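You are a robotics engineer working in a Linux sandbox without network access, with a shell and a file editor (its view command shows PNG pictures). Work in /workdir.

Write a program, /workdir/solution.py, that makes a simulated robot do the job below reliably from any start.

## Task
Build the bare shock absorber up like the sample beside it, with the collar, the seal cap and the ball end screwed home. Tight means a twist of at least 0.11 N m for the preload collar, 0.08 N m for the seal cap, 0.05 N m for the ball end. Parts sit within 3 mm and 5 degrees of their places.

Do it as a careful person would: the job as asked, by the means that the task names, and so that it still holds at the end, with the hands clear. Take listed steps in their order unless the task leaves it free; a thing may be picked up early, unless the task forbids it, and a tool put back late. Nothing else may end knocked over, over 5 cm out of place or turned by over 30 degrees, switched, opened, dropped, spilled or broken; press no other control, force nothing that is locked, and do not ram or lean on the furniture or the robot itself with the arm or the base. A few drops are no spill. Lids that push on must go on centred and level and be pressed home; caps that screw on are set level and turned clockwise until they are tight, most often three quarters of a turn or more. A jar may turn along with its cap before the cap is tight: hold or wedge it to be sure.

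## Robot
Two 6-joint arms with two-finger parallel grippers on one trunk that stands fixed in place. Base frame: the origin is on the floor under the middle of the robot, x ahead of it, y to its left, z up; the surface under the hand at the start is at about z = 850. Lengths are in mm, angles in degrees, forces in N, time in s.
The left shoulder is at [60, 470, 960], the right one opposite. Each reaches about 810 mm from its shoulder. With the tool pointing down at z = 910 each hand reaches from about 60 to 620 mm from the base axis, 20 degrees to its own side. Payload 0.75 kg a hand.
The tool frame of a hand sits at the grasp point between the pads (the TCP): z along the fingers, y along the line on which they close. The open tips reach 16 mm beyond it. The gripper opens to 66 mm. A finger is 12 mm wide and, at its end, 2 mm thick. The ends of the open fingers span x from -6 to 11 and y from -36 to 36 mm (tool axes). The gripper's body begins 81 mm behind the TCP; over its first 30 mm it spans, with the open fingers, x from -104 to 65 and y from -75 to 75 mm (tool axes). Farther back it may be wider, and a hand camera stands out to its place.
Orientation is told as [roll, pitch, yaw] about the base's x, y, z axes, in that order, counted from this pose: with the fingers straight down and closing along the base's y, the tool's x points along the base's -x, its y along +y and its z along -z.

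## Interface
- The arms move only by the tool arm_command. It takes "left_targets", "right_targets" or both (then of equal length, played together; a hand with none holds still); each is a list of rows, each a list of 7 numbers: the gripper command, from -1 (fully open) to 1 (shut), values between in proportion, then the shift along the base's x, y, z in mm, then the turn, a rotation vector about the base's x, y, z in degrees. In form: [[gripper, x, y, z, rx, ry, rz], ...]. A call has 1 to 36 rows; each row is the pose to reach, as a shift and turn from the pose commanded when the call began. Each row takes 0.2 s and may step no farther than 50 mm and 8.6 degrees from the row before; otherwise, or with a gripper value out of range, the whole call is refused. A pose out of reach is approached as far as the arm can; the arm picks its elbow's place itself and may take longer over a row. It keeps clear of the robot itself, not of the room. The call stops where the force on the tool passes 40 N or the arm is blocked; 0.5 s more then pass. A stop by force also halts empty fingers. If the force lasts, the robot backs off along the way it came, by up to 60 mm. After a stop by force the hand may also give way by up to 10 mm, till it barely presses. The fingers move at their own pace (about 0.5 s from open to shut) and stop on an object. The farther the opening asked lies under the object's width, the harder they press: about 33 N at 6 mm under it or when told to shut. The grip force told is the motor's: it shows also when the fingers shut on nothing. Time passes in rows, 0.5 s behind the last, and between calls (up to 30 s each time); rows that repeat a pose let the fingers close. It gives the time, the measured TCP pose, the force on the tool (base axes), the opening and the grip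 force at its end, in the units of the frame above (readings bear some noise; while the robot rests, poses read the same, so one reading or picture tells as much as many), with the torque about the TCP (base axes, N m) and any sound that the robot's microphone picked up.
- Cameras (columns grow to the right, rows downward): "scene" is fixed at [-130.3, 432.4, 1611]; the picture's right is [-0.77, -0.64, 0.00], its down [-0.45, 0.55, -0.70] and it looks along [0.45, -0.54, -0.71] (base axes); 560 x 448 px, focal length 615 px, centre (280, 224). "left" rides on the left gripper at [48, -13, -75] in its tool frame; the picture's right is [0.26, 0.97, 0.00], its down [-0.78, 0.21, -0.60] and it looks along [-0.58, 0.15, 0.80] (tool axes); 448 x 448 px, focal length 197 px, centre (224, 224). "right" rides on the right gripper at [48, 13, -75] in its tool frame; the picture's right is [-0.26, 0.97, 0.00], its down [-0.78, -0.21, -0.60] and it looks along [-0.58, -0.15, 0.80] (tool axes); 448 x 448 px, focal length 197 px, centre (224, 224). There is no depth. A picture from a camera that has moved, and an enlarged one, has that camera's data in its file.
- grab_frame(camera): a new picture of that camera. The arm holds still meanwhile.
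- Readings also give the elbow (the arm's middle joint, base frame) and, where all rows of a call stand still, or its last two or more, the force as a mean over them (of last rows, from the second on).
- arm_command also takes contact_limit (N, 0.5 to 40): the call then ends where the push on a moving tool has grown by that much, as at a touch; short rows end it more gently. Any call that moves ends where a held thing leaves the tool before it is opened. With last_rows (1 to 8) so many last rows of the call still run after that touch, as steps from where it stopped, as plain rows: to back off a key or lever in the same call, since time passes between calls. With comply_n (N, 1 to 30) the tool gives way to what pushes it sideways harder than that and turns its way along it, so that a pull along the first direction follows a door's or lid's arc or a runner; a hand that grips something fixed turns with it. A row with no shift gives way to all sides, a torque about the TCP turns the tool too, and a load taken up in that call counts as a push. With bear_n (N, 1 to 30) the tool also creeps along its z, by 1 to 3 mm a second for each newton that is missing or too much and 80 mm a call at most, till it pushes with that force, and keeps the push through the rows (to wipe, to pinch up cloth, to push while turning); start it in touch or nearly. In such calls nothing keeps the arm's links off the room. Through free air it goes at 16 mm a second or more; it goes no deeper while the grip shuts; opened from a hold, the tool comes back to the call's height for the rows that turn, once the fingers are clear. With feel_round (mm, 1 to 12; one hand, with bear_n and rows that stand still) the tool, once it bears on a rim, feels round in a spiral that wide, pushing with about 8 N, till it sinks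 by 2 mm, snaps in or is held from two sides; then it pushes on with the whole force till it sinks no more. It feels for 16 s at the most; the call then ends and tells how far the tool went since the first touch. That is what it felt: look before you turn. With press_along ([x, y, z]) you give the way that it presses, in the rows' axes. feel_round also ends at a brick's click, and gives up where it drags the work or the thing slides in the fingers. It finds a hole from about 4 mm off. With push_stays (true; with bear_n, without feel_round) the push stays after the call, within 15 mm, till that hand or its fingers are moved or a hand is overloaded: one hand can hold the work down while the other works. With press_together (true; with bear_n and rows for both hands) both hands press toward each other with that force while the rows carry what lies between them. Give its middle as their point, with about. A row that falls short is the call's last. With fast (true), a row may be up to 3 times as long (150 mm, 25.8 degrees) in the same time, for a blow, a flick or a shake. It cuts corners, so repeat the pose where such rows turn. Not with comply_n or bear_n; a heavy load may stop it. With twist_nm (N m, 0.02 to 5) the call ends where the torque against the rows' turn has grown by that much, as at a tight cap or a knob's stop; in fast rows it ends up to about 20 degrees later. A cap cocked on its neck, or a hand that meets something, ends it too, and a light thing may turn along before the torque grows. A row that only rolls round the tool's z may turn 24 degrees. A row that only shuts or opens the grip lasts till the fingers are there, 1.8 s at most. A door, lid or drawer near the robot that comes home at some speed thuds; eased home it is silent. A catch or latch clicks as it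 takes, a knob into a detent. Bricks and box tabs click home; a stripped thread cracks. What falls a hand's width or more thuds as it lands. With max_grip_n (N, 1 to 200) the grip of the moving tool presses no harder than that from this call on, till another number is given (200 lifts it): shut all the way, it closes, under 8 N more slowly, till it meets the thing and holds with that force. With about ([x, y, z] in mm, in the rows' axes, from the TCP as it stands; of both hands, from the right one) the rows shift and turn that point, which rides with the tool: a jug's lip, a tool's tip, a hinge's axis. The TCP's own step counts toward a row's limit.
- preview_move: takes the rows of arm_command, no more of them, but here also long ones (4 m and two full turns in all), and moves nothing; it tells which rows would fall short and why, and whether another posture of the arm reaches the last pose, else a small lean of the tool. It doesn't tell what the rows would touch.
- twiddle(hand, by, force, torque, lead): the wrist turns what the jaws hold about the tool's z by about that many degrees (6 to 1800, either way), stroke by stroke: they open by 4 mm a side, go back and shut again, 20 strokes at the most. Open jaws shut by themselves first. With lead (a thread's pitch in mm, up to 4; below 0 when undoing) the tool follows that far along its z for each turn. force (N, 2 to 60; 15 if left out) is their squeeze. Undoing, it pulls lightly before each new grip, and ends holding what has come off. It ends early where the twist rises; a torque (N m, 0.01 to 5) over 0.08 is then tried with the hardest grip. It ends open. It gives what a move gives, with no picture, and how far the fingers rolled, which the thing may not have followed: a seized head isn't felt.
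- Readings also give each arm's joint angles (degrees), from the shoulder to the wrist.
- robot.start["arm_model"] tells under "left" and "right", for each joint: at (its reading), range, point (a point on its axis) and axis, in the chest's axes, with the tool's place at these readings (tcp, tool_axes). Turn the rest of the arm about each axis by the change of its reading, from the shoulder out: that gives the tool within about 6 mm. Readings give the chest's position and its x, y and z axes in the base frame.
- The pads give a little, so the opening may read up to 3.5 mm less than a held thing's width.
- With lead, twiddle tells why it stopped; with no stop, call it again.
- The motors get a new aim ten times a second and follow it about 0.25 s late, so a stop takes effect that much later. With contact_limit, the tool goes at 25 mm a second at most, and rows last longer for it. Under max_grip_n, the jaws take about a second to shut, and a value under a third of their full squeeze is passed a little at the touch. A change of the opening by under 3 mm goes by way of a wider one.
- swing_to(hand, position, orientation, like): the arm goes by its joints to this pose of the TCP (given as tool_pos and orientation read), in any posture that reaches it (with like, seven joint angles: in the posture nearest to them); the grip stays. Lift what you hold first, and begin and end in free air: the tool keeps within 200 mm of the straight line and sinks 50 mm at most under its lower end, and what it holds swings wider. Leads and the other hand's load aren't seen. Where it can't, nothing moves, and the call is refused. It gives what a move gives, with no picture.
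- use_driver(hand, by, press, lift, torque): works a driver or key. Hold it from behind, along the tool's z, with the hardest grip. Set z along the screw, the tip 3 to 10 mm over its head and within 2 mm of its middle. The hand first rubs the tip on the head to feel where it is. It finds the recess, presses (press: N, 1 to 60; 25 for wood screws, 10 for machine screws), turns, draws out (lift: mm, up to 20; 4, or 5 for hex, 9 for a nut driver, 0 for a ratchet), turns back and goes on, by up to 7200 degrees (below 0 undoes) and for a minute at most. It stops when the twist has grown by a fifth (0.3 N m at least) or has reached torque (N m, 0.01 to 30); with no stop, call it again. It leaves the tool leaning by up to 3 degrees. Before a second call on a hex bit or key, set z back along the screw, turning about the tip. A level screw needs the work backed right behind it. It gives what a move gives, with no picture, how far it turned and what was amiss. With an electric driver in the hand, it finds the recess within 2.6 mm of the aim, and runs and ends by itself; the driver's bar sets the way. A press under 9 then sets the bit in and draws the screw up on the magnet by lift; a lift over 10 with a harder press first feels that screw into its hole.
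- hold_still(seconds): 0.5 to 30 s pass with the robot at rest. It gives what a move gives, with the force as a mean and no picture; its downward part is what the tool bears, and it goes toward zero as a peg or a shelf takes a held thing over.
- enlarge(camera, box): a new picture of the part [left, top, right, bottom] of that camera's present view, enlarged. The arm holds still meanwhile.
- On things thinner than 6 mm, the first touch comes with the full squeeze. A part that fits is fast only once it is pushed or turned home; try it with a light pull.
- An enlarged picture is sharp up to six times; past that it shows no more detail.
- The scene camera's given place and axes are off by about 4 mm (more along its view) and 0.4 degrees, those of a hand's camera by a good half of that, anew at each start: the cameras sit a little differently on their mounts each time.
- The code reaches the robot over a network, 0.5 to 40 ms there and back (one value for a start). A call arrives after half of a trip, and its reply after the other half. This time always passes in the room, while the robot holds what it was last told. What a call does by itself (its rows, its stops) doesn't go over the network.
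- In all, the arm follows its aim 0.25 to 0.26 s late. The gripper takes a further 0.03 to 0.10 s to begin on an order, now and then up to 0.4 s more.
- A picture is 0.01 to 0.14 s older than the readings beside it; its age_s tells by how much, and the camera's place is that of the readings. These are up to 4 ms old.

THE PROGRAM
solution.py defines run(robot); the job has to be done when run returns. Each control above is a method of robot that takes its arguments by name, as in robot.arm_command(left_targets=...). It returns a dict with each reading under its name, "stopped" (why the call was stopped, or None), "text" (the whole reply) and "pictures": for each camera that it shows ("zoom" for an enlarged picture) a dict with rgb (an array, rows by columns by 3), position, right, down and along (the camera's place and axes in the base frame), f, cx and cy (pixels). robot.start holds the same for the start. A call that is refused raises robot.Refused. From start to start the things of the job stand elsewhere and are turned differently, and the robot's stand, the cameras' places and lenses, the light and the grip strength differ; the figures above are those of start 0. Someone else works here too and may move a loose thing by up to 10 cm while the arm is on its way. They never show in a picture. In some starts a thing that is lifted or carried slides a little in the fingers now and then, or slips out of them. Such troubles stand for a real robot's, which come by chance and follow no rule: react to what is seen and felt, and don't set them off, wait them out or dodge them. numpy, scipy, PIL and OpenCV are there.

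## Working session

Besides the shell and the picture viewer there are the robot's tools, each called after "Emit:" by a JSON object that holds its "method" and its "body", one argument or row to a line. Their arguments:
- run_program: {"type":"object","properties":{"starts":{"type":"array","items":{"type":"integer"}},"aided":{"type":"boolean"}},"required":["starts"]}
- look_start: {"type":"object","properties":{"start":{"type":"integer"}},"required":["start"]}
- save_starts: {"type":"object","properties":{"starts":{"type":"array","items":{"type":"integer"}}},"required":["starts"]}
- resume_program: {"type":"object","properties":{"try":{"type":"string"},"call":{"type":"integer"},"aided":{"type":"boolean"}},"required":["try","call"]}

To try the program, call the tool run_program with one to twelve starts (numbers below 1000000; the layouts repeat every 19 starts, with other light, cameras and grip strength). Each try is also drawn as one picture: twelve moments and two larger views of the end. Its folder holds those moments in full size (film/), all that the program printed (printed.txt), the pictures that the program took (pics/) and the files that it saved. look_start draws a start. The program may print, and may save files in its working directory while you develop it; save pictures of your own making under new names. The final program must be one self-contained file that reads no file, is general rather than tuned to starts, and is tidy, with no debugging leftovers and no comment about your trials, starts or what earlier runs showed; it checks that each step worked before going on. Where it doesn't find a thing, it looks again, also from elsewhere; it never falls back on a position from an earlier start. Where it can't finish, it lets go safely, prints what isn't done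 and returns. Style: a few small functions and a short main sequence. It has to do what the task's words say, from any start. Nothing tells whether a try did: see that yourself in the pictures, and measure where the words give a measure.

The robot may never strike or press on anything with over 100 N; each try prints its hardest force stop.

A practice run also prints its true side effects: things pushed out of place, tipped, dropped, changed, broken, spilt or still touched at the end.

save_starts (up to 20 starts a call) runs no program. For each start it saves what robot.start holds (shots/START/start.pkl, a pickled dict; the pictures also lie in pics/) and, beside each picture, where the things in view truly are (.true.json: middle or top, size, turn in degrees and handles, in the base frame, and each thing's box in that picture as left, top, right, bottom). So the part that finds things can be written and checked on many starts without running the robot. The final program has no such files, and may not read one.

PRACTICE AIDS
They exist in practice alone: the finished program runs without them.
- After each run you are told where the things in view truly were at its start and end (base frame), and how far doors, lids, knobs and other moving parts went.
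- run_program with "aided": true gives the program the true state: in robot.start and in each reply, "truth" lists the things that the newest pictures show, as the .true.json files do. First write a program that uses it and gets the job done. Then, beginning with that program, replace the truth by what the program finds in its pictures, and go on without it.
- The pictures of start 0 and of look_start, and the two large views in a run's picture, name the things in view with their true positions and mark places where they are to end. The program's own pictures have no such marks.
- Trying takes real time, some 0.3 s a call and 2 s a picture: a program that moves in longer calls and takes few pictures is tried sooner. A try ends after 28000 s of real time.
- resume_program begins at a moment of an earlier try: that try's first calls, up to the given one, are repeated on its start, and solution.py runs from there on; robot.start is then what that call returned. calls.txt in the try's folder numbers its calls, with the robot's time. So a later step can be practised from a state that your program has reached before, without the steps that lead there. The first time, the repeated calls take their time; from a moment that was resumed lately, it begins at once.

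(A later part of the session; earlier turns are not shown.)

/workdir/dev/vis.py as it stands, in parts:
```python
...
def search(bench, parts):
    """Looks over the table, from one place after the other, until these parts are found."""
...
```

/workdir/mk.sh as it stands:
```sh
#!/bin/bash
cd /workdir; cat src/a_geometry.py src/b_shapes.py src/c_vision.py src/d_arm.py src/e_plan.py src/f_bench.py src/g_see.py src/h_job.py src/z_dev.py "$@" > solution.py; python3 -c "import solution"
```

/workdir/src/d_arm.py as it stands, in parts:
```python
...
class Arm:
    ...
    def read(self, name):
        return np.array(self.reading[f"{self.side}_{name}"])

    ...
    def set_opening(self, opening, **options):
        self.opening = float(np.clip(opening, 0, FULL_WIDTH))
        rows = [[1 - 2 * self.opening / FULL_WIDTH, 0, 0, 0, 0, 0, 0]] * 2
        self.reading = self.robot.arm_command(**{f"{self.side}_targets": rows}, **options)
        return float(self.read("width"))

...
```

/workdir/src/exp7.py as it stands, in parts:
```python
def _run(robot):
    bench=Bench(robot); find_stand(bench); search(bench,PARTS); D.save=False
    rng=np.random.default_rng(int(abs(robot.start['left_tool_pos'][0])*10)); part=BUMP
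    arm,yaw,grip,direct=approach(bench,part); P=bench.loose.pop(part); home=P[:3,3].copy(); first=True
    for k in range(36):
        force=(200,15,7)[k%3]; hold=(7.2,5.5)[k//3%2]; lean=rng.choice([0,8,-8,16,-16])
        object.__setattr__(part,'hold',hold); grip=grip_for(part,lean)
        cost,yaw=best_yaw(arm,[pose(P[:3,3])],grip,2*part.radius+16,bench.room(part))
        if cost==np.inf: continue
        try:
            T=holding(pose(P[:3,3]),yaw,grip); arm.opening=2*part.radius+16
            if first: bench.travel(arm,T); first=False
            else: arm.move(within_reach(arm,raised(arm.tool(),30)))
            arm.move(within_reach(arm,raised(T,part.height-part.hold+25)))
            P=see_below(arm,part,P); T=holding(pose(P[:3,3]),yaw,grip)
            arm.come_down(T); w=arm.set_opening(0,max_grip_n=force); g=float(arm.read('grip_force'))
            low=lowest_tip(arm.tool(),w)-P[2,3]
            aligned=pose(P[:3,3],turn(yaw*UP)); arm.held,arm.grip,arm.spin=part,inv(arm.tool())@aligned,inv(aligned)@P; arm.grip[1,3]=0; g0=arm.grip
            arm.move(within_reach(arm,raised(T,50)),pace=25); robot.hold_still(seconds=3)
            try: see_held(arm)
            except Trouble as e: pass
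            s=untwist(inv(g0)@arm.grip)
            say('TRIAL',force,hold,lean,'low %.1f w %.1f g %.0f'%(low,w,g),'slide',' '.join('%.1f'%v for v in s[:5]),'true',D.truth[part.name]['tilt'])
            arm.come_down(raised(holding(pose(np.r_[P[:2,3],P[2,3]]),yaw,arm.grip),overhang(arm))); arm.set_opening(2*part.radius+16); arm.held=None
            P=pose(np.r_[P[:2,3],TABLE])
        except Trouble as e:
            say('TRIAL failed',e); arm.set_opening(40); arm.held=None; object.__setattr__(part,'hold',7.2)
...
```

Emit:
{"method": "run_program", "body": {
  "starts": [2000,2001,2012,2005,2006,2010],
  "aided": true
}}

```text
start 2000: the program ran to its end; ended at 115 s after 59 calls; force stops 0; side effects: none; picture: runs/030_start2000/film.png
truly, at the start (base frame, mm): bump stop middle [370.0, 137.0, 855.0], turned 58.0 degrees; spacer ring middle [515.0, 176.0, 854.0], turned -62.0 degrees; shock spring middle [461.0, -78.0, 882.0], turned -45.0 degrees; spring cup middle [358.0, 342.0, 856.0], turned 78.0 degrees; preload collar middle [553.0, 18.0, 854.0], turned 127.0 degrees; seal cap middle [505.0, 222.0, 856.0], turned -178.0 degrees; ball end middle [349.0, 15.0, 864.0], turned -39.0 degrees; steering wheel middle [616.0, 206.0, 1002.0], turned to 0.0 degrees (shut 0.0, open 35.0); steering trim knob middle [657.0, 218.0, 1043.0], turned to -0.0 degrees (shut -90.0, open 90.0); transmitter power switch middle [657.0, 267.0, 1042.0], slid to 0.0 (shut 0.0, open 8.0); radio transmitter middle [660.0, 232.0, 966.0], turned -90.0 degrees; yellow-ringed spare front wheel middle [610.0, 100.0, 867.0], turned -90.0 degrees; truing lever middle [675.0, -47.0, 1005.0], turned to -0.0 degrees (shut 0.0, open 28.0); truer switch middle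 [644.0, 4.0, 890.0], slid to 0.0 (shut 0.0, open 12.0)
truly, at the end (base frame, mm): bump stop middle [370.0, 137.0, 855.0], turned 57.0 degrees; spacer ring middle [515.0, 176.0, 854.0], turned -62.0 degrees; shock spring middle [461.0, -78.0, 882.0], turned -45.0 degrees; spring cup middle [358.0, 342.0, 856.0], turned 78.0 degrees; preload collar middle [553.0, 18.0, 854.0], turned 127.0 degrees; seal cap middle [505.0, 222.0, 856.0], turned -178.0 degrees; ball end middle [349.0, 15.0, 864.0], turned -39.0 degrees; yellow-ringed spare front wheel middle [610.0, 100.0, 867.0], turned -90.0 degrees; steering wheel middle [616.0, 206.0, 1002.0], turned to 0.0 degrees (shut 0.0, open 35.0); truer switch middle [644.0, 4.0, 890.0], slid to 0.0 (shut 0.0, open 12.0); radio transmitter middle [660.0, 232.0, 966.0], turned -90.0 degrees; steering trim knob middle [657.0, 218.0, 1043.0], turned to -0.0 degrees (shut -90.0, open 90.0); transmitter power switch middle [657.0, 267.0, 1042.0], slid to 0.0 (shut 0.0, open 8.0); truer arbor middle [683.0, -70.0, 920.0], turned to -0.0 degrees (shut 0.0, open 360.0); truing lever middle [675.0, -47.0, 1005.0], turned to -0.0 degrees (shut 0.0, open 28.0); tyre truer middle [700.0, -70.0, 910.0], turned -90.0 degrees
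truly, parts that move: steering wheel turns from 0 (shut) to 35 (open) degrees: 0 at the start, 0 to 0 on the way, 0 at the end; steering trim knob turns from -90 (shut) to 90 (open) degrees: -0 at the start, -0 to -0 on the way, -0 at the end; transmitter power switch slides from 0 (shut) to 8 (open) mm: 0 at the start, 0 to 0 on the way, 0 at the end; truing lever turns from 0 (shut) to 28 (open) degrees: -0 at the start, -0 to -0 on the way, -0 at the end; truer switch slides from 0 (shut) to 12 (open) mm: 0 at the start, 0 to 0 on the way, 0 at the end; truer arbor turns from 0 (shut) to 360 (open) degrees: -0 at the start, -0 to -0 on the way, -0 at the end; pack C connector turns from 0 (shut) to 40 (open) degrees: -0 at the start, -0 to -0 on the way, -0 at the end

start 2001: the program ran to its end; ended at 868 s after 670 calls; force stops 0; side effects: none; picture: runs/030_start2001/film.png
truly, at the start (base frame, mm): bump stop middle [436.0, 125.0, 855.0], turned -42.0 degrees; spacer ring middle [373.0, 342.0, 854.0], turned 124.0 degrees; shock spring middle [423.0, -44.0, 882.0], turned 5.0 degrees; spring cup middle [429.0, 381.0, 856.0], turned 45.0 degrees; preload collar middle [314.0, 42.0, 854.0], turned 111.0 degrees; seal cap middle [446.0, 70.0, 856.0], turned 50.0 degrees; ball end middle [250.0, 98.0, 864.0], turned -26.0 degrees; steering wheel middle [516.0, 306.0, 1002.0], turned to 0.0 degrees (shut 0.0, open 35.0); steering trim knob middle [557.0, 318.0, 1043.0], turned to -0.0 degrees (shut -90.0, open 90.0); transmitter power switch middle [557.0, 367.0, 1042.0], slid to 0.0 (shut 0.0, open 8.0); truing lever middle [576.0, 53.0, 1005.0], turned to -0.0 degrees (shut 0.0, open 28.0); radio transmitter middle [560.0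, 332.0, 966.0], turned -90.0 degrees; yellow-ringed spare front wheel middle [510.0, 200.0, 867.0], turned -90.0 degrees; sanding block middle [540.0, -165.0, 865.0], turned 0.0 degrees; truer arbor middle [583.0, 30.0, 920.0], turned to -0.0 degrees (shut 0.0, open 360.0); truer switch middle [544.0, 104.0, 890.0], slid to 0.0 (shut 0.0, open 12.0)
truly, at the end (base frame, mm): bump stop middle [428.0, 130.0, 855.0], turned -59.0 degrees; spacer ring middle [373.0, 342.0, 854.0], turned 124.0 degrees; shock spring middle [423.0, -44.0, 882.0], turned 5.0 degrees; spring cup middle [429.0, 381.0, 856.0], turned 45.0 degrees; preload collar middle [314.0, 42.0, 854.0], turned 111.0 degrees; seal cap middle [446.0, 70.0, 856.0], turned 50.0 degrees; ball end middle [250.0, 98.0, 864.0], turned -26.0 degrees; yellow-ringed spare front wheel middle [510.0, 200.0, 867.0], turned -90.0 degrees; truer switch middle [544.0, 104.0, 890.0], slid to 0.0 (shut 0.0, open 12.0); truer arbor middle [583.0, 30.0, 920.0], turned to -0.0 degrees (shut 0.0, open 360.0); tyre truer middle [600.0, 30.0, 910.0], turned -90.0 degrees; truing lever middle [576.0, 53.0, 1005.0], turned to -0.0 degrees (shut 0.0, open 28.0); steering wheel middle [516.0, 306.0, 1002.0], turned to 0.0 degrees (shut 0.0, open 35.0); radio transmitter middle [560.0, 332.0, 966.0], turned -90.0 degrees; white-ringed spare front wheel middle [700.0, 210.0, 867.0], turned -90.0 degrees; steering trim knob middle [557.0, 318.0, 1043.0], turned to -0.0 degrees (shut -90.0, open 90.0)
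truly, parts that move: steering wheel turns from 0 (shut) to 35 (open) degrees: 0 at the start, 0 to 0 on the way, 0 at the end; steering trim knob turns from -90 (shut) to 90 (open) degrees: -0 at the start, -0 to -0 on the way, -0 at the end; transmitter power switch slides from 0 (shut) to 8 (open) mm: 0 at the start, 0 to 0 on the way, 0 at the end; truing lever turns from 0 (shut) to 28 (open) degrees: -0 at the start, -0 to -0 on the way, -0 at the end; truer arbor turns from 0 (shut) to 360 (open) degrees: -0 at the start, -0 to -0 on the way, -0 at the end; truer switch slides from 0 (shut) to 12 (open) mm: 0 at the start, 0 to 0 on the way, 0 at the end; throttle trigger turns from 0 (shut) to 24 (open) degrees: -0 at the start, -0 to -0 on the way, -0 at the end

start 2012: the program ran to its end; ended at 887 s after 670 calls; force stops 1, the hardest at 40 N; side effects: none; picture: runs/030_start2012/film.png
truly, at the start (base frame, mm): bump stop middle [301.0, -17.0, 855.0], turned 10.0 degrees; spacer ring middle [319.0, 224.0, 854.0], turned 50.0 degrees; shock spring middle [449.0, -94.0, 882.0], turned 95.0 degrees; spring cup middle [306.0, 326.0, 856.0], turned -15.0 degrees; preload collar middle [397.0, -159.0, 854.0], turned -66.0 degrees; seal cap middle [476.0, 92.0, 856.0], turned -174.0 degrees; ball end middle [296.0, -135.0, 864.0], turned -165.0 degrees; steering wheel middle [566.0, 156.0, 1002.0], turned to 0.0 degrees (shut 0.0, open 35.0); steering trim knob middle [607.0, 168.0, 1043.0], turned to -0.0 degrees (shut -90.0, open 90.0); transmitter power switch middle [607.0, 217.0, 1042.0], slid to 0.0 (shut 0.0, open 8.0); yellow-ringed spare front wheel middle [560.0, 50.0, 867.0], turned -90.0 degrees; radio transmitter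 middle [610.0, 182.0, 966.0], turned -90.0 degrees; truing lever middle [626.0, -97.0, 1005.0], turned to -0.0 degrees (shut 0.0, open 28.0); truer switch middle [594.0, -46.0, 890.0], slid to 0.0 (shut 0.0, open 12.0); sanding block middle [590.0, -315.0, 865.0], turned 0.0 degrees; truer arbor middle [633.0, -120.0, 920.0], turned to -0.0 degrees (shut 0.0, open 360.0)
truly, at the end (base frame, mm): bump stop middle [291.0, -17.0, 855.0], turned -16.0 degrees; spacer ring middle [319.0, 224.0, 854.0], turned 50.0 degrees; shock spring middle [449.0, -94.0, 882.0], turned 95.0 degrees; spring cup middle [306.0, 326.0, 856.0], turned -15.0 degrees; preload collar middle [397.0, -159.0, 854.0], turned -66.0 degrees; seal cap middle [476.0, 92.0, 856.0], turned -174.0 degrees; ball end middle [296.0, -135.0, 864.0], turned -165.0 degrees; yellow-ringed spare front wheel middle [560.0, 50.0, 867.0], turned -90.0 degrees; truer switch middle [594.0, -46.0, 890.0], slid to 0.0 (shut 0.0, open 12.0); steering wheel middle [566.0, 156.0, 1002.0], turned to 0.0 degrees (shut 0.0, open 35.0); truer arbor middle [633.0, -120.0, 920.0], turned to -0.0 degrees (shut 0.0, open 360.0); truing lever middle [626.0, -97.0, 1005.0], turned to -0.0 degrees (shut 0.0, open 28.0); radio transmitter middle [610.0, 182.0, 966.0], turned -90.0 degrees; tyre truer middle [650.0, -120.0, 910.0], turned -90.0 degrees; steering trim knob middle [607.0, 168.0, 1043.0], turned to -0.0 degrees (shut -90.0, open 90.0); pack C connector middle [556.0, 589.0, 879.0], turned to -0.0 degrees (shut 0.0, open 40.0)
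truly, parts that move: steering wheel turns from 0 (shut) to 35 (open) degrees: 0 at the start, 0 to 0 on the way, 0 at the end; steering trim knob turns from -90 (shut) to 90 (open) degrees: -0 at the start, -0 to -0 on the way, -0 at the end; transmitter power switch slides from 0 (shut) to 8 (open) mm: 0 at the start, 0 to 0 on the way, 0 at the end; truing lever turns from 0 (shut) to 28 (open) degrees: -0 at the start, -0 to -0 on the way, -0 at the end; truer switch slides from 0 (shut) to 12 (open) mm: 0 at the start, 0 to 0 on the way, 0 at the end; truer arbor turns from 0 (shut) to 360 (open) degrees: -0 at the start, -0 to -0 on the way, -0 at the end; pack C connector turns from 0 (shut) to 40 (open) degrees: -0 at the start, -0 to -0 on the way, -0 at the end; throttle trigger turns from 0 (shut) to 24 (open) degrees: -0 at the start, -0 to -0 on the way, -0 at the end

start 2005: the program ran to its end; ended at 314 s after 221 calls; force stops 0; side effects: none; picture: runs/030_start2005/film.png
truly, at the start (base frame, mm): bump stop middle [326.0, -75.0, 855.0], turned -93.0 degrees; spacer ring middle [436.0, 383.0, 854.0], turned -2.0 degrees; shock spring middle [411.0, -2.0, 882.0], turned -162.0 degrees; spring cup middle [458.0, 227.0, 856.0], turned 121.0 degrees; preload collar middle [503.0, 46.0, 854.0], turned 107.0 degrees; seal cap middle [374.0, 366.0, 856.0], turned -108.0 degrees; ball end middle [296.0, 121.0, 864.0], turned 66.0 degrees; steering wheel middle [566.0, 256.0, 1002.0], turned to 0.0 degrees (shut 0.0, open 35.0); steering trim knob middle [607.0, 268.0, 1043.0], turned to -0.0 degrees (shut -90.0, open 90.0); transmitter power switch middle [607.0, 317.0, 1042.0], slid to 0.0 (shut 0.0, open 8.0); truing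 lever middle [626.0, 3.0, 1005.0], turned to -0.0 degrees (shut 0.0, open 28.0); radio transmitter middle [610.0, 282.0, 966.0], turned -90.0 degrees; yellow-ringed spare front wheel middle [560.0, 150.0, 867.0], turned -90.0 degrees; truer switch middle [594.0, 54.0, 890.0], slid to 0.0 (shut 0.0, open 12.0); truer arbor middle [633.0, -20.0, 920.0], turned to -0.0 degrees (shut 0.0, open 360.0); sanding block middle [590.0, -215.0, 865.0], turned 0.0 degrees
truly, at the end (base frame, mm): bump stop middle [323.0, -79.0, 855.0], turned -99.0 degrees; spacer ring middle [436.0, 383.0, 854.0], turned -2.0 degrees; shock spring middle [411.0, -2.0, 882.0], turned -162.0 degrees; spring cup middle [458.0, 227.0, 856.0], turned 121.0 degrees; preload collar middle [503.0, 46.0, 854.0], turned 107.0 degrees; seal cap middle [374.0, 366.0, 856.0], turned -108.0 degrees; ball end middle [296.0, 121.0, 864.0], turned 66.0 degrees; sanding block middle [590.0, -215.0, 865.0], turned 0.0 degrees; truer switch middle [594.0, 54.0, 890.0], slid to 0.0 (shut 0.0, open 12.0); truer arbor middle [633.0, -20.0, 920.0], turned to -0.0 degrees (shut 0.0, open 360.0); yellow-ringed spare front wheel middle [560.0, 150.0, 867.0], turned -90.0 degrees; truing lever middle [626.0, 3.0, 1005.0], turned to -0.0 degrees (shut 0.0, open 28.0); tyre truer middle [650.0, -20.0, 910.0], turned -90.0 degrees; dusting brush middle [670.0, -150.0, 858.0], turned 0.0 degrees; steering wheel middle [566.0, 256.0, 1002.0], turned to 0.0 degrees (shut 0.0, open 35.0)
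truly, parts that move: steering wheel turns from 0 (shut) to 35 (open) degrees: 0 at the start, 0 to 0 on the way, 0 at the end; steering trim knob turns from -90 (shut) to 90 (open) degrees: -0 at the start, -0 to -0 on the way, -0 at the end; transmitter power switch slides from 0 (shut) to 8 (open) mm: 0 at the start, 0 to 0 on the way, 0 at the end; truing lever turns from 0 (shut) to 28 (open) degrees: -0 at the start, -0 to -0 on the way, -0 at the end; truer switch slides from 0 (shut) to 12 (open) mm: 0 at the start, 0 to 0 on the way, 0 at the end; truer arbor turns from 0 (shut) to 360 (open) degrees: -0 at the start, -0 to -0 on the way, -0 at the end

start 2006: the program ran to its end; ended at 767 s after 609 calls; force stops 0; side effects: none; picture: runs/030_start2006/film.png
truly, at the start (base frame, mm): bump stop middle [303.0, 253.0, 855.0], turned 172.0 degrees; spacer ring middle [251.0, 158.0, 854.0], turned 179.0 degrees; shock spring middle [362.0, -180.0, 882.0], turned 79.0 degrees; spring cup middle [299.0, 329.0, 856.0], turned 99.0 degrees; preload collar middle [407.0, -21.0, 854.0], turned 8.0 degrees; seal cap middle [401.0, 125.0, 856.0], turned -112.0 degrees; ball end middle [241.0, 25.0, 864.0], turned -127.0 degrees; steering wheel middle [516.0, 206.0, 1002.0], turned to 0.0 degrees (shut 0.0, open 35.0); steering trim knob middle [557.0, 218.0, 1043.0], turned to -0.0 degrees (shut -90.0, open 90.0); transmitter power switch middle [557.0, 267.0, 1042.0], slid to 0.0 (shut 0.0, open 8.0); radio transmitter middle [560.0, 232.0, 966.0], turned -90.0 degrees; truing lever middle [575.0, -47.0, 1005.0], turned to -0.0 degrees (shut 0.0, open 28.0); yellow-ringed spare front wheel middle [510.0, 100.0, 867.0], turned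 -90.0 degrees; truer arbor middle [583.0, -70.0, 920.0], turned to -0.0 degrees (shut 0.0, open 360.0); sanding block middle [540.0, -265.0, 865.0], turned 0.0 degrees; tyre truer middle [600.0, -70.0, 910.0], turned -90.0 degrees
truly, at the end (base frame, mm): bump stop middle [280.0, 276.0, 855.0], turned 111.0 degrees; spacer ring middle [251.0, 158.0, 854.0], turned 179.0 degrees; shock spring middle [362.0, -180.0, 882.0], turned 79.0 degrees; spring cup middle [299.0, 329.0, 856.0], turned 99.0 degrees; preload collar middle [407.0, -21.0, 854.0], turned 8.0 degrees; seal cap middle [401.0, 125.0, 856.0], turned -112.0 degrees; ball end middle [241.0, 25.0, 864.0], turned -127.0 degrees; steering wheel middle [516.0, 206.0, 1002.0], turned to 0.0 degrees (shut 0.0, open 35.0); yellow-ringed spare front wheel middle [510.0, 100.0, 867.0], turned -90.0 degrees; radio transmitter middle [560.0, 232.0, 966.0], turned -90.0 degrees; transmitter power switch middle [557.0, 267.0, 1042.0], slid to 0.0 (shut 0.0, open 8.0); steering trim knob middle [557.0, 218.0, 1043.0], turned to -0.0 degrees (shut -90.0, open 90.0); red charging lead middle [573.0, 435.0, 853.0]; black charging lead middle [576.0, 442.0, 854.0]
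truly, parts that move: steering wheel turns from 0 (shut) to 35 (open) degrees: 0 at the start, 0 to 0 on the way, 0 at the end; steering trim knob turns from -90 (shut) to 90 (open) degrees: -0 at the start, -0 to -0 on the way, -0 at the end; transmitter power switch slides from 0 (shut) to 8 (open) mm: 0 at the start, 0 to 0 on the way, 0 at the end; truing lever turns from 0 (shut) to 28 (open) degrees: -0 at the start, -0 to -0 on the way, -0 at the end; truer arbor turns from 0 (shut) to 360 (open) degrees: -0 at the start, -0 to -0 on the way, -0 at the end; truer switch slides from 0 (shut) to 12 (open) mm: 0 at the start, 0 to 0 on the way, 0 at the end; throttle trigger turns from 0 (shut) to 24 (open) degrees: -0 at the start, -0 to -0 on the way, -0 at the end

start 2010: the program ran to its end; ended at 511 s after 396 calls; force stops 2, the hardest at 54 N; side effects: none; picture: runs/030_start2010/film.png
truly, at the start (base frame, mm): bump stop middle [298.0, -103.0, 855.0], turned 63.0 degrees; spacer ring middle [251.0, -198.0, 854.0], turned 88.0 degrees; shock spring middle [397.0, -178.0, 882.0], turned -12.0 degrees; spring cup middle [390.0, -250.0, 856.0], turned 83.0 degrees; preload collar middle [385.0, -333.0, 854.0], turned 157.0 degrees; seal cap middle [327.0, -352.0, 856.0], turned 68.0 degrees; ball end middle [252.0, -324.0, 864.0], turned -86.0 degrees; pack C connector middle [506.0, 339.0, 879.0], turned to -0.0 degrees (shut 0.0, open 40.0); battery pack middle [506.0, 353.0, 869.0], turned -90.0 degrees; truing lever middle [576.0, -347.0, 1005.0], turned to -0.0 degrees (shut 0.0, open 28.0); pack D connector middle [606.0, 339.0, 879.0], turned to -0.0 degrees (shut 0.0, open 40.0); truer arbor middle [583.0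, -370.0, 920.0], turned to -0.0 degrees (shut 0.0, open 360.0); battery pack middle [606.0, 353.0, 869.0], turned -90.0 degrees; hex driver middle [439.0, 717.0, 859.0], turned 1.0 degrees; charging lead plug middle [515.0, 227.0, 853.0], turned 0.0 degrees; sanding block middle [540.0, -565.0, 865.0], turned 0.0 degrees
truly, at the end (base frame, mm): bump stop middle [298.0, -112.0, 855.0], turned 67.0 degrees; spacer ring middle [251.0, -198.0, 854.0], turned 88.0 degrees; shock spring middle [397.0, -178.0, 882.0], turned -12.0 degrees; spring cup middle [390.0, -250.0, 856.0], turned 83.0 degrees; preload collar middle [385.0, -333.0, 854.0], turned 157.0 degrees; seal cap middle [327.0, -352.0, 856.0], turned 68.0 degrees; ball end middle [252.0, -324.0, 864.0], turned -86.0 degrees; yellow-ringed spare front wheel middle [510.0, -200.0, 867.0], turned -90.0 degrees; steering wheel middle [516.0, -94.0, 1002.0], turned to 0.0 degrees (shut 0.0, open 35.0); radio transmitter middle [560.0, -68.0, 966.0], turned -90.0 degrees; steering trim knob middle [557.0, -82.0, 1043.0], turned to -0.0 degrees (shut -90.0, open 90.0); transmitter power switch middle [557.0, -33.0, 1042.0], slid to 0.0 (shut 0.0, open 8.0); red charging lead middle [573.0, 135.0, 853.0]; black charging lead middle [576.0, 142.0, 854.0]; pack C connector middle [506.0, 339.0, 879.0], turned to -0.0 degrees (shut 0.0, open 40.0); truer arbor middle [583.0, -370.0, 920.0], turned to -0.0 degrees (shut 0.0, open 360.0)
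truly, parts that move: pack C connector turns from 0 (shut) to 40 (open) degrees: -0 at the start, -0 to -0 on the way, -0 at the end; truing lever turns from 0 (shut) to 28 (open) degrees: -0 at the start, -0 to -0 on the way, -0 at the end; pack D connector turns from 0 (shut) to 40 (open) degrees: -0 at the start, -0 to -0 on the way, -0 at the end; truer arbor turns from 0 (shut) to 360 (open) degrees: -0 at the start, -0 to -0 on the way, -0 at the end; pliers handle turns from 0 (shut) to 32 (open) degrees: 0 at the start, 0 to 0 on the way, 0 at the end; truer switch slides from 0 (shut) to 12 (open) mm: 0 at the start, 0 to 0 on the way, 0 at the end; steering wheel turns from 0 (shut) to 35 (open) degrees: 0 at the start, 0 to 0 on the way, 0 at the end; steering trim knob turns from -90 (shut) to 90 (open) degrees: -0 at the start, -0 to -0 on the way, -0 at the end
```

```bash
cd /workdir; grep -h -B3 "stopped: [a-z]" runs/030*/log.txt | cut -c1-260; grep "TRIAL failed" runs/030*/log.txt | cut -c1-200; python3 - <<'E'
import glob,re,collections,numpy as np
R=[]
for f in sorted(glob.glob('/workdir/runs/030*/log.txt')):
    for l in open(f):
        m=re.search(r'TRIAL (\d+) (\S+) (\S+) low (\S+) w (\S+) g (\S+) slide (.*) true (\S+)',l)
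        if m: R.append([int(f.split('start')[1][:4])]+[float(x) for x in m.groups()[:6]]+[float(x) for x in m.group(7).split()]+[float(m.group(8))])
R=np.array(R); print(len(R)); np.set_printoptions(precision=1,suppress=True,linewidth=200)
for F in (200,15,7):
    for h in (7.2,5.5):
        r=R[(R[:,1]==F)&(R[:,2]==h)]; r=r[np.argsort(r[:,4])]
        print(F,h,len(r)); print('  low ',r[:,4]); print('  lean',r[:,3]); print('  rise',r[:,9]); print('  rx  ',abs(r[:,10])); print('  ry  ',abs(r[:,11]))
E
```

```text
 108.7   settled [-0.43 -0.58 -1.28]
 109.6   settled [-0.97  0.14 -0.68]
 111.6   open 30 r tips [-20.87 168.55   2.35] tilt 2.5 F [-1. -0.  1.] w 30.4 g 0.0 part [-21.34 166.73   1.95]
 114.8    call 80 arm_command stopped: stopped in row 9 (right hand): the force on the tool passed its limit at 54 N (the readings are from after the stop); the commanded pose is now the measured one ['stops so far: 1, the hardest at 54 N', 'stopped in row 9 (
--
 165.3    call 122 arm_command stopped: None ['stops so far: 1, the hardest at 54 N']
 165.3   open 30 r tips [-22.73 169.73   1.57] tilt 1.5 F [-4. -6.  1.] w 30.7 g 0.0 part [-23.27 167.65  -1.68]
 166.2    call 123 arm_command stopped: None ['stops so far: 1, the hardest at 54 N']
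 168.7    call 124 arm_command stopped: stopped in row 10 (right hand): the force on the tool passed its limit at 42 N (the readings are from after the stop); the commanded pose is now the measured one ['stops so far: 2, the hardest at 54 N', 'stopped in row 1
--
 115.2   settled [-0.22 -0.48  0.65]
 116.2   settled [ 0.34  0.65 -0.7 ]
 117.3   open 30 r tips [-73.08  -4.75   1.68] tilt 4.0 F [-5. -6. 11.] w 28.3 g 0.1 part [-75.71  -3.11   0.27]
 123.0    call 66 arm_command stopped: stopped in row 21 (right hand): the force on the tool passed its limit at 40 N (the readings are from after the stop); the commanded pose is now the measured one ['stops so far: 1, the hardest at 40 N', 'stopped in row 21
runs/030_start2006/log.txt: 146.6 TRIAL failed the bump stop does not show under the hand
runs/030_start2010/log.txt: 114.8 TRIAL failed stopped in row 9 (right hand): the force on the tool passed its limit at 54 N (the readings are from after the stop); the commanded pose is now the measu
runs/030_start2010/log.txt: 168.7 TRIAL failed stopped in row 10 (right hand): the force on the tool passed its limit at 42 N (the readings are from after the stop); the commanded pose is now the meas
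runs/030_start2012/log.txt: 123.0 TRIAL failed stopped in row 21 (right hand): the force on the tool passed its limit at 40 N (the readings are from after the stop); the commanded pose is now the meas
139
200 7.2 25
  low  [1.9 2.4 2.4 2.5 2.6 2.8 2.9 2.9 3.  3.  3.2 3.5 3.5 3.5 4.  4.2 4.3 4.3 4.6 4.6 4.6 4.6 4.7 4.8 5.2]
  lean [-16. -16.  -8.  16. -16.   0. -16.   0.  -8.  16. -16.   0.  -8.  16.   8.   8.   8.   0.  16.   8. -16.  -8.  16.  -8.   0.]
  rise [1.5 2.1 1.  1.6 2.4 0.8 2.3 1.3 1.8 1.5 2.2 2.2 1.7 1.8 2.1 0.4 0.4 3.6 2.  5.8 1.4 1.6 3.4 2.6 1.1]
  rx   [ 2.2  3.2  3.3  3.7  2.7  1.8  5.9  2.4  1.9  1.6  4.1  2.4  2.5  2.7  3.8  0.1  0.1  7.2  3.9 22.7  6.9  2.   7.3  3.6  1.8]
  ry   [0.1 0.3 0.2 0.2 0.4 0.2 0.1 0.1 0.3 0.1 0.4 1.3 0.1 0.2 0.2 0.1 0.1 0.2 0.4 2.5 0.3 0.  0.3 0.6 0. ]
200 5.5 21
  low  [1.2 1.4 1.6 1.6 1.7 1.7 1.7 1.8 1.8 1.8 1.9 2.  2.  2.  2.  2.1 2.1 2.1 2.1 2.3 3.2]
  lean [  8.  16. -16.   8.  -8.  16. -16.  16.  16.  -8.  -8. -16. -16.  -8. -16.  16. -16. -16. -16. -16.  16.]
  rise [1.6 0.4 3.2 0.4 0.8 2.  0.4 3.9 1.8 2.2 0.5 0.5 2.  0.7 2.5 2.4 2.  1.8 0.7 2.7 0.4]
  rx   [3.  0.1 2.9 0.7 1.7 2.2 0.1 7.4 3.7 0.4 0.1 0.  2.1 3.4 5.9 5.5 3.1 2.1 0.2 0.  0.1]
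  ry   [0.8 0.  0.1 0.2 0.3 0.2 0.  0.4 0.3 0.7 0.2 0.1 0.1 0.  0.5 0.2 0.1 0.2 0.  0.  0.3]
15 7.2 23
  low  [1.8 1.9 1.9 1.9 2.  2.1 2.2 2.3 2.5 2.7 2.9 3.  3.1 3.3 3.3 3.4 3.6 3.8 4.  4.5 4.7 5.3 5.4]
  lean [-16. -16. -16.  -8.  16.  -8. -16. -16.   0.  -8.   0.  -8. -16.   0.  -8.  16. -16.  -8. -16.   0.   0.  -8.   0.]
  rise [1.4 0.9 0.9 2.4 0.9 1.4 2.5 1.4 0.7 0.9 1.2 1.2 1.  1.6 1.7 0.6 1.4 0.4 0.9 2.5 0.5 2.2 0.8]
  rx   [2.3 1.4 1.  3.8 2.3 1.6 4.7 1.8 2.  0.3 1.4 1.8 0.  2.4 2.  0.  1.  3.2 1.7 5.  0.1 2.  0.4]
  ry   [0.2 0.2 0.2 0.  0.1 0.  0.2 0.2 0.2 0.  0.2 0.3 0.  0.2 0.  0.1 0.1 0.2 0.1 0.2 0.2 0.2 0.4]
15 5.5 24
  low  [1.3 1.4 1.5 1.5 1.5 1.5 1.6 1.6 1.6 1.6 1.7 1.7 1.7 1.8 1.9 1.9 2.  2.1 2.2 2.4 2.4 2.5 2.7 3.7]
  lean [  8.  16.   8.   8.  -8.  -8.   8.   8.  -8.  -8.   0.  16.   8. -16. -16.  -8. -16. -16.  -8.  -8.   0. -16.  -8.   8.]
  rise [2.4 2.3 2.1 1.4 2.  1.3 0.2 1.3 0.9 3.5 1.3 0.7 0.9 2.6 2.  1.1 0.6 0.8 0.5 1.7 2.2 2.9 2.3 1.5]
  rx   [ 6.2  5.7  0.5  2.7  1.3  1.7  0.2  2.9  1.6  7.6  2.2  1.5  0.6 12.6  2.5  0.9  0.1  0.7  0.9  2.1  0.9  4.8  2.   8.4]
  ry   [0.2 0.6 0.2 0.3 0.1 0.4 0.2 0.3 0.  1.6 0.6 0.3 0.2 0.4 0.1 0.2 0.1 0.  0.1 0.4 0.3 0.7 0.  0.8]
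7 7.2 22
  low  [1.6 1.6 1.8 2.  2.  2.4 2.6 2.8 2.8 3.1 3.3 3.3 3.3 3.9 4.2 4.2 4.2 4.6 4.6 5.  6.9 7.1]
  lean [ 16.  -8.   0. -16. -16.  16.   0.   0.  -8.  16. -16.   0.   8.   0.  -8.  16.  -8.   8.   0.  -8.   0.  -8.]
  rise [1.4 0.9 0.6 1.2 1.4 0.7 0.7 1.5 0.9 1.3 0.8 0.9 0.6 0.6 0.5 0.6 0.8 1.7 0.4 0.6 1.3 0.7]
  rx   [1.6 1.3 0.3 1.  0.4 1.1 2.5 2.2 0.4 0.2 0.8 0.5 0.1 1.3 0.1 0.3 1.  2.6 0.  1.5 2.4 1. ]
  ry   [0.  0.2 0.1 0.6 0.4 0.  0.2 0.1 0.5 0.3 0.3 1.1 0.5 0.2 0.1 0.3 0.3 0.2 0.2 0.2 0.3 0.1]
7 5.5 24
  low  [1.5 1.5 1.5 1.6 1.6 1.6 1.6 1.6 1.7 1.7 1.7 1.7 1.7 1.7 1.7 1.8 1.8 2.  2.  2.  2.1 2.2 3.  3.6]
  lean [  0.  16.   8.  16.  16.  16. -16.  -8.   0.   0. -16.  16.   8.  -8.   0.  -8.  16.  -8. -16.   0. -16.   8.   0.  16.]
  rise [0.7 1.2 0.6 0.7 0.9 1.3 0.5 1.3 1.3 1.3 1.3 0.4 1.6 0.7 1.2 1.1 1.2 0.7 1.5 0.7 1.2 0.4 1.1 1.1]
  rx   [1.3 1.5 0.  0.6 0.1 1.7 0.1 2.  1.5 1.7 1.8 0.2 6.9 0.2 1.6 0.7 1.5 0.1 2.3 1.2 0.6 0.4 0.2 0.1]
  ry   [0.2 0.3 0.3 0.2 0.4 0.1 0.  0.2 0.1 0.  0.1 0.2 0.2 0.5 0.1 0.9 0.1 0.  0.1 0.  0.1 0.2 0.  0.2]
```

```bash
cd /workdir; python3 - <<'E'
s=open('src/exp7.py').read()
s=s.replace("for k in range(36):","for k in range(32):")
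s=s.replace("force=(200,15,7)[k%3]; hold=(7.2,5.5)[k//3%2]; lean=rng.choice([0,8,-8,16,-16])","force=(1,2,3,12)[k%4]; hold=7.2\n        if k%4==0: lean=rng.choice([0,8,-8,16,-16]); first=True")
s=s.replace("w=arm.set_opening(0,max_grip_n=force); g=","w=arm.set_opening(0,max_grip_n=max(7,force))\n            if force==1: w=arm.set_opening(0,max_grip_n=200)\n            g=")
s=s.replace("robot.hold_still(seconds=3)","(force in(2,3)) and arm.set_opening(0,max_grip_n=200 if force==2 else 18); robot.hold_still(seconds=3); g=float(arm.read('grip_force'))")
open('src/exp7.py','w').write(s)
E
./mk.sh src/exp7.py
```

```text
(no output)
```

Emit:
{"method": "run_program", "body": {
  "starts": [2001,2012,2006,1011],
  "aided": true
}}

```text
start 2001: the program ran to its end; ended at 812 s after 643 calls; force stops 0; side effects: none; picture: runs/031_start2001/film.png
truly, at the start (base frame, mm): bump stop middle [436.0, 125.0, 855.0], turned -42.0 degrees; spacer ring middle [373.0, 342.0, 854.0], turned 124.0 degrees; shock spring middle [423.0, -44.0, 882.0], turned 5.0 degrees; spring cup middle [429.0, 381.0, 856.0], turned 45.0 degrees; preload collar middle [314.0, 42.0, 854.0], turned 111.0 degrees; seal cap middle [446.0, 70.0, 856.0], turned 50.0 degrees; ball end middle [250.0, 98.0, 864.0], turned -26.0 degrees; steering wheel middle [516.0, 306.0, 1002.0], turned to 0.0 degrees (shut 0.0, open 35.0); steering trim knob middle [557.0, 318.0, 1043.0], turned to -0.0 degrees (shut -90.0, open 90.0); transmitter power switch middle [557.0, 367.0, 1042.0], slid to 0.0 (shut 0.0, open 8.0); truing lever middle [576.0, 53.0, 1005.0], turned to -0.0 degrees (shut 0.0, open 28.0); radio transmitter middle [560.0, 332.0, 966.0], turned -90.0 degrees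; yellow-ringed spare front wheel middle [510.0, 200.0, 867.0], turned -90.0 degrees; sanding block middle [540.0, -165.0, 865.0], turned 0.0 degrees; truer arbor middle [583.0, 30.0, 920.0], turned to -0.0 degrees (shut 0.0, open 360.0); truer switch middle [544.0, 104.0, 890.0], slid to 0.0 (shut 0.0, open 12.0)
truly, at the end (base frame, mm): bump stop middle [434.0, 132.0, 855.0], turned -17.0 degrees; spacer ring middle [373.0, 342.0, 854.0], turned 124.0 degrees; shock spring middle [423.0, -44.0, 882.0], turned 5.0 degrees; spring cup middle [429.0, 381.0, 856.0], turned 45.0 degrees; preload collar middle [314.0, 42.0, 854.0], turned 111.0 degrees; seal cap middle [446.0, 70.0, 856.0], turned 50.0 degrees; ball end middle [250.0, 98.0, 864.0], turned -26.0 degrees; yellow-ringed spare front wheel middle [510.0, 200.0, 867.0], turned -90.0 degrees; truer switch middle [544.0, 104.0, 890.0], slid to 0.0 (shut 0.0, open 12.0); truer arbor middle [583.0, 30.0, 920.0], turned to -0.0 degrees (shut 0.0, open 360.0); tyre truer middle [600.0, 30.0, 910.0], turned -90.0 degrees; truing lever middle [576.0, 53.0, 1005.0], turned to -0.0 degrees (shut 0.0, open 28.0); steering wheel middle [516.0, 306.0, 1002.0], turned to 0.0 degrees (shut 0.0, open 35.0); radio transmitter middle [560.0, 332.0, 966.0], turned -90.0 degrees; white-ringed spare front wheel middle [700.0, 210.0, 867.0], turned -90.0 degrees; steering trim knob middle [557.0, 318.0, 1043.0], turned to -0.0 degrees (shut -90.0, open 90.0)
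truly, parts that move: steering wheel turns from 0 (shut) to 35 (open) degrees: 0 at the start, 0 to 0 on the way, 0 at the end; steering trim knob turns from -90 (shut) to 90 (open) degrees: -0 at the start, -0 to -0 on the way, -0 at the end; transmitter power switch slides from 0 (shut) to 8 (open) mm: 0 at the start, 0 to 0 on the way, 0 at the end; truing lever turns from 0 (shut) to 28 (open) degrees: -0 at the start, -0 to -0 on the way, -0 at the end; truer arbor turns from 0 (shut) to 360 (open) degrees: -0 at the start, -0 to -0 on the way, -0 at the end; truer switch slides from 0 (shut) to 12 (open) mm: 0 at the start, 0 to 0 on the way, 0 at the end; throttle trigger turns from 0 (shut) to 24 (open) degrees: -0 at the start, -0 to -0 on the way, -0 at the end

start 2012: the program ran to its end; ended at 419 s after 297 calls; force stops 0; side effects: none; picture: runs/031_start2012/film.png
truly, at the start (base frame, mm): bump stop middle [301.0, -17.0, 855.0], turned 10.0 degrees; spacer ring middle [319.0, 224.0, 854.0], turned 50.0 degrees; shock spring middle [449.0, -94.0, 882.0], turned 95.0 degrees; spring cup middle [306.0, 326.0, 856.0], turned -15.0 degrees; preload collar middle [397.0, -159.0, 854.0], turned -66.0 degrees; seal cap middle [476.0, 92.0, 856.0], turned -174.0 degrees; ball end middle [296.0, -135.0, 864.0], turned -165.0 degrees; steering wheel middle [566.0, 156.0, 1002.0], turned to 0.0 degrees (shut 0.0, open 35.0); steering trim knob middle [607.0, 168.0, 1043.0], turned to -0.0 degrees (shut -90.0, open 90.0); transmitter power switch middle [607.0, 217.0, 1042.0], slid to 0.0 (shut 0.0, open 8.0); yellow-ringed spare front wheel middle [560.0, 50.0, 867.0], turned -90.0 degrees; radio transmitter middle [610.0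, 182.0, 966.0], turned -90.0 degrees; truing lever middle [626.0, -97.0, 1005.0], turned to -0.0 degrees (shut 0.0, open 28.0); truer switch middle [594.0, -46.0, 890.0], slid to 0.0 (shut 0.0, open 12.0); sanding block middle [590.0, -315.0, 865.0], turned 0.0 degrees; truer arbor middle [633.0, -120.0, 920.0], turned to -0.0 degrees (shut 0.0, open 360.0)
truly, at the end (base frame, mm): bump stop middle [311.0, 104.0, 855.0], turned 12.0 degrees; spacer ring middle [319.0, 224.0, 854.0], turned 50.0 degrees; shock spring middle [449.0, -94.0, 882.0], turned 95.0 degrees; spring cup middle [306.0, 326.0, 856.0], turned -15.0 degrees; preload collar middle [397.0, -159.0, 854.0], turned -66.0 degrees; seal cap middle [476.0, 92.0, 856.0], turned -174.0 degrees; ball end middle [296.0, -135.0, 864.0], turned -165.0 degrees; yellow-ringed spare front wheel middle [560.0, 50.0, 867.0], turned -90.0 degrees; steering wheel middle [566.0, 156.0, 1002.0], turned to 0.0 degrees (shut 0.0, open 35.0); radio transmitter middle [610.0, 182.0, 966.0], turned -90.0 degrees; truer switch middle [594.0, -46.0, 890.0], slid to 0.0 (shut 0.0, open 12.0); steering trim knob middle [607.0, 168.0, 1043.0], turned to -0.0 degrees (shut -90.0, open 90.0); transmitter power switch middle [607.0, 217.0, 1042.0], slid to 0.0 (shut 0.0, open 8.0); truer arbor middle [633.0, -120.0, 920.0], turned to -0.0 degrees (shut 0.0, open 360.0); truing lever middle [626.0, -97.0, 1005.0], turned to -0.0 degrees (shut 0.0, open 28.0); pack C connector middle [556.0, 589.0, 879.0], turned to -0.0 degrees (shut 0.0, open 40.0)
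truly, parts that move: steering wheel turns from 0 (shut) to 35 (open) degrees: 0 at the start, 0 to 0 on the way, 0 at the end; steering trim knob turns from -90 (shut) to 90 (open) degrees: -0 at the start, -0 to -0 on the way, -0 at the end; transmitter power switch slides from 0 (shut) to 8 (open) mm: 0 at the start, 0 to 0 on the way, 0 at the end; truing lever turns from 0 (shut) to 28 (open) degrees: -0 at the start, -0 to -0 on the way, -0 at the end; truer switch slides from 0 (shut) to 12 (open) mm: 0 at the start, 0 to 0 on the way, 0 at the end; truer arbor turns from 0 (shut) to 360 (open) degrees: -0 at the start, -0 to -0 on the way, -0 at the end; pack C connector turns from 0 (shut) to 40 (open) degrees: -0 at the start, -0 to -0 on the way, -0 at the end; throttle trigger turns from 0 (shut) to 24 (open) degrees: -0 at the start, -0 to -0 on the way, -0 at the end

start 2006: the program ran to its end; ended at 724 s after 574 calls; force stops 0; side effects: none; picture: runs/031_start2006/film.png
truly, at the start (base frame, mm): bump stop middle [303.0, 253.0, 855.0], turned 172.0 degrees; spacer ring middle [251.0, 158.0, 854.0], turned 179.0 degrees; shock spring middle [362.0, -180.0, 882.0], turned 79.0 degrees; spring cup middle [299.0, 329.0, 856.0], turned 99.0 degrees; preload collar middle [407.0, -21.0, 854.0], turned 8.0 degrees; seal cap middle [401.0, 125.0, 856.0], turned -112.0 degrees; ball end middle [241.0, 25.0, 864.0], turned -127.0 degrees; steering wheel middle [516.0, 206.0, 1002.0], turned to 0.0 degrees (shut 0.0, open 35.0); steering trim knob middle [557.0, 218.0, 1043.0], turned to -0.0 degrees (shut -90.0, open 90.0); transmitter power switch middle [557.0, 267.0, 1042.0], slid to 0.0 (shut 0.0, open 8.0); radio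 transmitter middle [560.0, 232.0, 966.0], turned -90.0 degrees; truing lever middle [575.0, -47.0, 1005.0], turned to -0.0 degrees (shut 0.0, open 28.0); yellow-ringed spare front wheel middle [510.0, 100.0, 867.0], turned -90.0 degrees; truer arbor middle [583.0, -70.0, 920.0], turned to -0.0 degrees (shut 0.0, open 360.0); sanding block middle [540.0, -265.0, 865.0], turned 0.0 degrees; tyre truer middle [600.0, -70.0, 910.0], turned -90.0 degrees
truly, at the end (base frame, mm): bump stop middle [369.0, 323.0, 855.0], turned 175.0 degrees; spacer ring middle [251.0, 158.0, 854.0], turned 179.0 degrees; shock spring middle [362.0, -180.0, 882.0], turned 79.0 degrees; spring cup middle [299.0, 329.0, 856.0], turned 99.0 degrees; preload collar middle [407.0, -21.0, 854.0], turned 8.0 degrees; seal cap middle [401.0, 125.0, 856.0], turned -112.0 degrees; ball end middle [241.0, 25.0, 864.0], turned -127.0 degrees; steering wheel middle [516.0, 206.0, 1002.0], turned to 0.0 degrees (shut 0.0, open 35.0); radio transmitter middle [560.0, 232.0, 966.0], turned -90.0 degrees; red charging lead middle [573.0, 435.0, 853.0]; black charging lead middle [576.0, 442.0, 854.0]; yellow-ringed spare front wheel middle [510.0, 100.0, 867.0], turned -90.0 degrees; transmitter power switch middle [557.0, 267.0, 1042.0], slid to 0.0 (shut 0.0, open 8.0); steering trim knob middle [557.0, 218.0, 1043.0], turned to -0.0 degrees (shut -90.0, open 90.0); white-ringed spare front wheel middle [700.0, 110.0, 867.0], turned -90.0 degrees; pack D connector middle [606.0, 639.0, 879.0], turned to -0.0 degrees (shut 0.0, open 40.0)
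truly, parts that move: steering wheel turns from 0 (shut) to 35 (open) degrees: 0 at the start, 0 to 0 on the way, 0 at the end; steering trim knob turns from -90 (shut) to 90 (open) degrees: -0 at the start, -0 to -0 on the way, -0 at the end; transmitter power switch slides from 0 (shut) to 8 (open) mm: 0 at the start, 0 to 0 on the way, 0 at the end; truing lever turns from 0 (shut) to 28 (open) degrees: -0 at the start, -0 to -0 on the way, -0 at the end; truer arbor turns from 0 (shut) to 360 (open) degrees: -0 at the start, -0 to -0 on the way, -0 at the end; truer switch slides from 0 (shut) to 12 (open) mm: 0 at the start, 0 to 0 on the way, 0 at the end; throttle trigger turns from 0 (shut) to 24 (open) degrees: -0 at the start, -0 to -0 on the way, -0 at the end; pack D connector turns from 0 (shut) to 40 (open) degrees: -0 at the start, -0 to -0 on the way, -0 at the end

start 1011: the program ran to its end; ended at 721 s after 597 calls; force stops 0; side effects: none; picture: runs/031_start1011/film.png
truly, at the start (base frame, mm): bump stop middle [404.0, 86.0, 855.0], turned -111.0 degrees; spacer ring middle [320.0, 29.0, 854.0], turned -171.0 degrees; shock spring middle [308.0, -33.0, 882.0], turned 98.0 degrees; spring cup middle [409.0, 239.0, 856.0], turned 109.0 degrees; preload collar middle [454.0, 24.0, 854.0], turned 99.0 degrees; seal cap middle [453.0, 115.0, 856.0], turned -36.0 degrees; ball end middle [345.0, -75.0, 864.0], turned -67.0 degrees; steering wheel middle [516.0, 306.0, 1002.0], turned to 0.0 degrees (shut 0.0, open 35.0); truing lever middle [576.0, 53.0, 1005.0], turned to -0.0 degrees (shut 0.0, open 28.0); yellow-ringed spare front wheel middle [510.0, 200.0, 867.0], turned -90.0 degrees; truer switch middle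 [544.0, 104.0, 890.0], slid to 0.0 (shut 0.0, open 12.0); steering trim knob middle [557.0, 318.0, 1043.0], turned to -0.0 degrees (shut -90.0, open 90.0); truer arbor middle [583.0, 30.0, 920.0], turned to -0.0 degrees (shut 0.0, open 360.0); sanding block middle [540.0, -165.0, 865.0], turned 0.0 degrees; radio transmitter middle [560.0, 332.0, 966.0], turned -90.0 degrees; tyre truer middle [600.0, 30.0, 910.0], turned -90.0 degrees
truly, at the end (base frame, mm): bump stop middle [410.0, 104.0, 855.0], turned -110.0 degrees; spacer ring middle [320.0, 29.0, 854.0], turned -171.0 degrees; shock spring middle [308.0, -33.0, 882.0], turned 98.0 degrees; spring cup middle [409.0, 239.0, 856.0], turned 109.0 degrees; preload collar middle [454.0, 24.0, 854.0], turned 99.0 degrees; seal cap middle [499.0, 66.0, 856.0], turned -35.0 degrees; ball end middle [345.0, -75.0, 864.0], turned -67.0 degrees; truer switch middle [544.0, 104.0, 890.0], slid to 0.0 (shut 0.0, open 12.0); yellow-ringed spare front wheel middle [510.0, 200.0, 867.0], turned -90.0 degrees; truer arbor middle [583.0, 30.0, 920.0], turned to -0.0 degrees (shut 0.0, open 360.0); tyre truer middle [600.0, 30.0, 910.0], turned -90.0 degrees; truing lever middle [576.0, 53.0, 1005.0], turned to -0.0 degrees (shut 0.0, open 28.0); steering wheel middle [516.0, 306.0, 1002.0], turned to 0.0 degrees (shut 0.0, open 35.0); radio transmitter middle [560.0, 332.0, 966.0], turned -90.0 degrees; dusting brush middle [620.0, -100.0, 858.0], turned 0.0 degrees; white-ringed spare front wheel middle [700.0, 210.0, 867.0], turned -90.0 degrees
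truly, parts that move: steering wheel turns from 0 (shut) to 35 (open) degrees: 0 at the start, 0 to 0 on the way, 0 at the end; truing lever turns from 0 (shut) to 28 (open) degrees: -0 at the start, -0 to -0 on the way, -0 at the end; truer switch slides from 0 (shut) to 12 (open) mm: 0 at the start, 0 to 0 on the way, 0 at the end; steering trim knob turns from -90 (shut) to 90 (open) degrees: -0 at the start, -0 to -0 on the way, -0 at the end; truer arbor turns from 0 (shut) to 360 (open) degrees: -0 at the start, -0 to -0 on the way, -0 at the end
```

```bash
cd /workdir; grep "stopped: [a-z]" runs/031*/log.txt | cut -c1-200; grep "TRIAL failed" runs/031*/log.txt | cut -c1-200; python3 - <<'E'
import glob,re,collections,numpy as np
R=[]
for f in sorted(glob.glob('/workdir/runs/031*/log.txt')):
    for l in open(f):
        m=re.search(r'TRIAL (\d+) (\S+) (\S+) low (\S+) w (\S+) g (\S+) slide (.*) true (\S+)',l)
        if m: R.append([int(f.split('start')[1][:4])]+[float(x) for x in m.groups()[:6]]+[float(x) for x in m.group(7).split()]+[float(m.group(8))])
R=np.array(R); print(len(R)); np.set_printoptions(precision=1,suppress=True,linewidth=200)
for F in (1,2,3,12):
        r=R[(R[:,1]==F)]; r=r[np.argsort(r[:,4])]
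        print(F,len(r),'g',np.median(r[:,6])); print('  low ',r[:,4]); print('  rise',r[:,9]); print('  rx  ',abs(r[:,10]))
E
```

```text
runs/031_start2006/log.txt: 155.1 TRIAL failed the bump stop does not show under the hand
runs/031_start2012/log.txt:  93.6 TRIAL failed the bump stop does not show under the hand
runs/031_start2012/log.txt: 371.7 TRIAL failed the right arm does not reach [285.  76. 875.]
107
1 26 g 29.0
  low  [1.5 1.7 1.8 1.8 2.3 2.4 2.5 2.5 2.5 2.9 2.9 3.1 3.3 3.3 3.4 3.8 3.8 3.9 4.3 4.3 4.5 4.7 4.8 4.9 5.2 5.5]
  rise [0.5 0.6 0.7 1.  2.5 0.4 1.  1.2 1.4 1.5 0.8 1.4 0.9 2.2 0.9 1.2 1.5 1.5 1.3 1.2 0.9 2.6 0.7 0.7 1.1 1. ]
  rx   [1.9 0.8 0.  0.7 3.9 0.8 0.3 1.4 1.4 1.4 1.9 1.7 0.3 0.7 2.3 0.1 1.2 1.4 2.4 1.8 3.  1.9 2.3 0.4 4.5 2.3]
2 27 g 30.0
  low  [1.3 1.5 1.5 1.5 1.9 1.9 1.9 2.  2.  2.1 2.2 2.3 2.3 2.4 3.1 3.2 3.7 3.7 3.7 3.7 4.4 4.4 4.8 5.6 5.6 6.1 6.4]
  rise [ 0.6  1.4  0.3  0.8  0.7  0.9  2.   0.8  2.4  0.7 -0.1  0.7  0.8  0.8  1.3  0.7  1.2  1.1  1.2  1.   1.4  1.9  1.6  0.6  0.7  1.3  1. ]
  rx   [0.1 0.9 0.1 0.4 0.1 2.8 6.8 0.7 9.7 0.3 2.1 0.1 0.2 1.1 1.6 1.2 0.1 3.1 0.3 2.  1.5 2.1 3.3 0.6 0.5 5.7 1.2]
3 27 g 16.0
  low  [1.1 1.2 1.2 1.6 1.8 2.  2.  2.  2.1 2.2 2.4 2.4 2.5 3.2 3.3 3.4 3.4 3.4 3.5 3.6 3.8 3.9 4.1 4.2 4.2 4.8 5.8]
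  rise [-0.8  1.3  0.7  0.3  1.1  0.6  0.4  2.7  0.4  1.4  0.9  0.4  0.8  0.4  1.   1.   1.1  2.6  1.6  1.1  1.5  1.5  2.3  1.1  2.   1.9  0.9]
  rx   [ 0.   1.1  0.2  0.3  0.3  0.   2.2 10.2  0.2  1.8  1.5  1.6  0.8  0.3  2.5  0.8  1.1 10.   1.5  1.7  2.4  1.6 10.4  0.1  1.5  3.7  1.3]
12 27 g 11.0
  low  [1.  1.3 1.5 1.6 1.6 1.7 1.8 1.8 1.9 2.  2.1 2.1 2.2 2.4 2.5 2.6 2.9 2.9 3.2 3.2 3.7 4.4 4.7 4.8 5.7 5.7 5.9]
  rise [0.6 1.2 1.1 0.9 1.2 0.9 0.7 1.1 0.9 0.6 0.5 0.2 2.2 1.3 0.6 0.9 2.1 0.8 1.4 0.5 0.8 0.3 1.5 2.9 1.9 1.5 0.9]
  rx   [2.3 0.2 0.1 0.5 8.7 0.2 1.4 1.3 1.5 0.3 0.  0.1 4.3 1.9 3.3 0.7 1.1 1.6 1.2 2.9 3.4 3.1 1.5 2.7 1.6 5.9 4.3]
```

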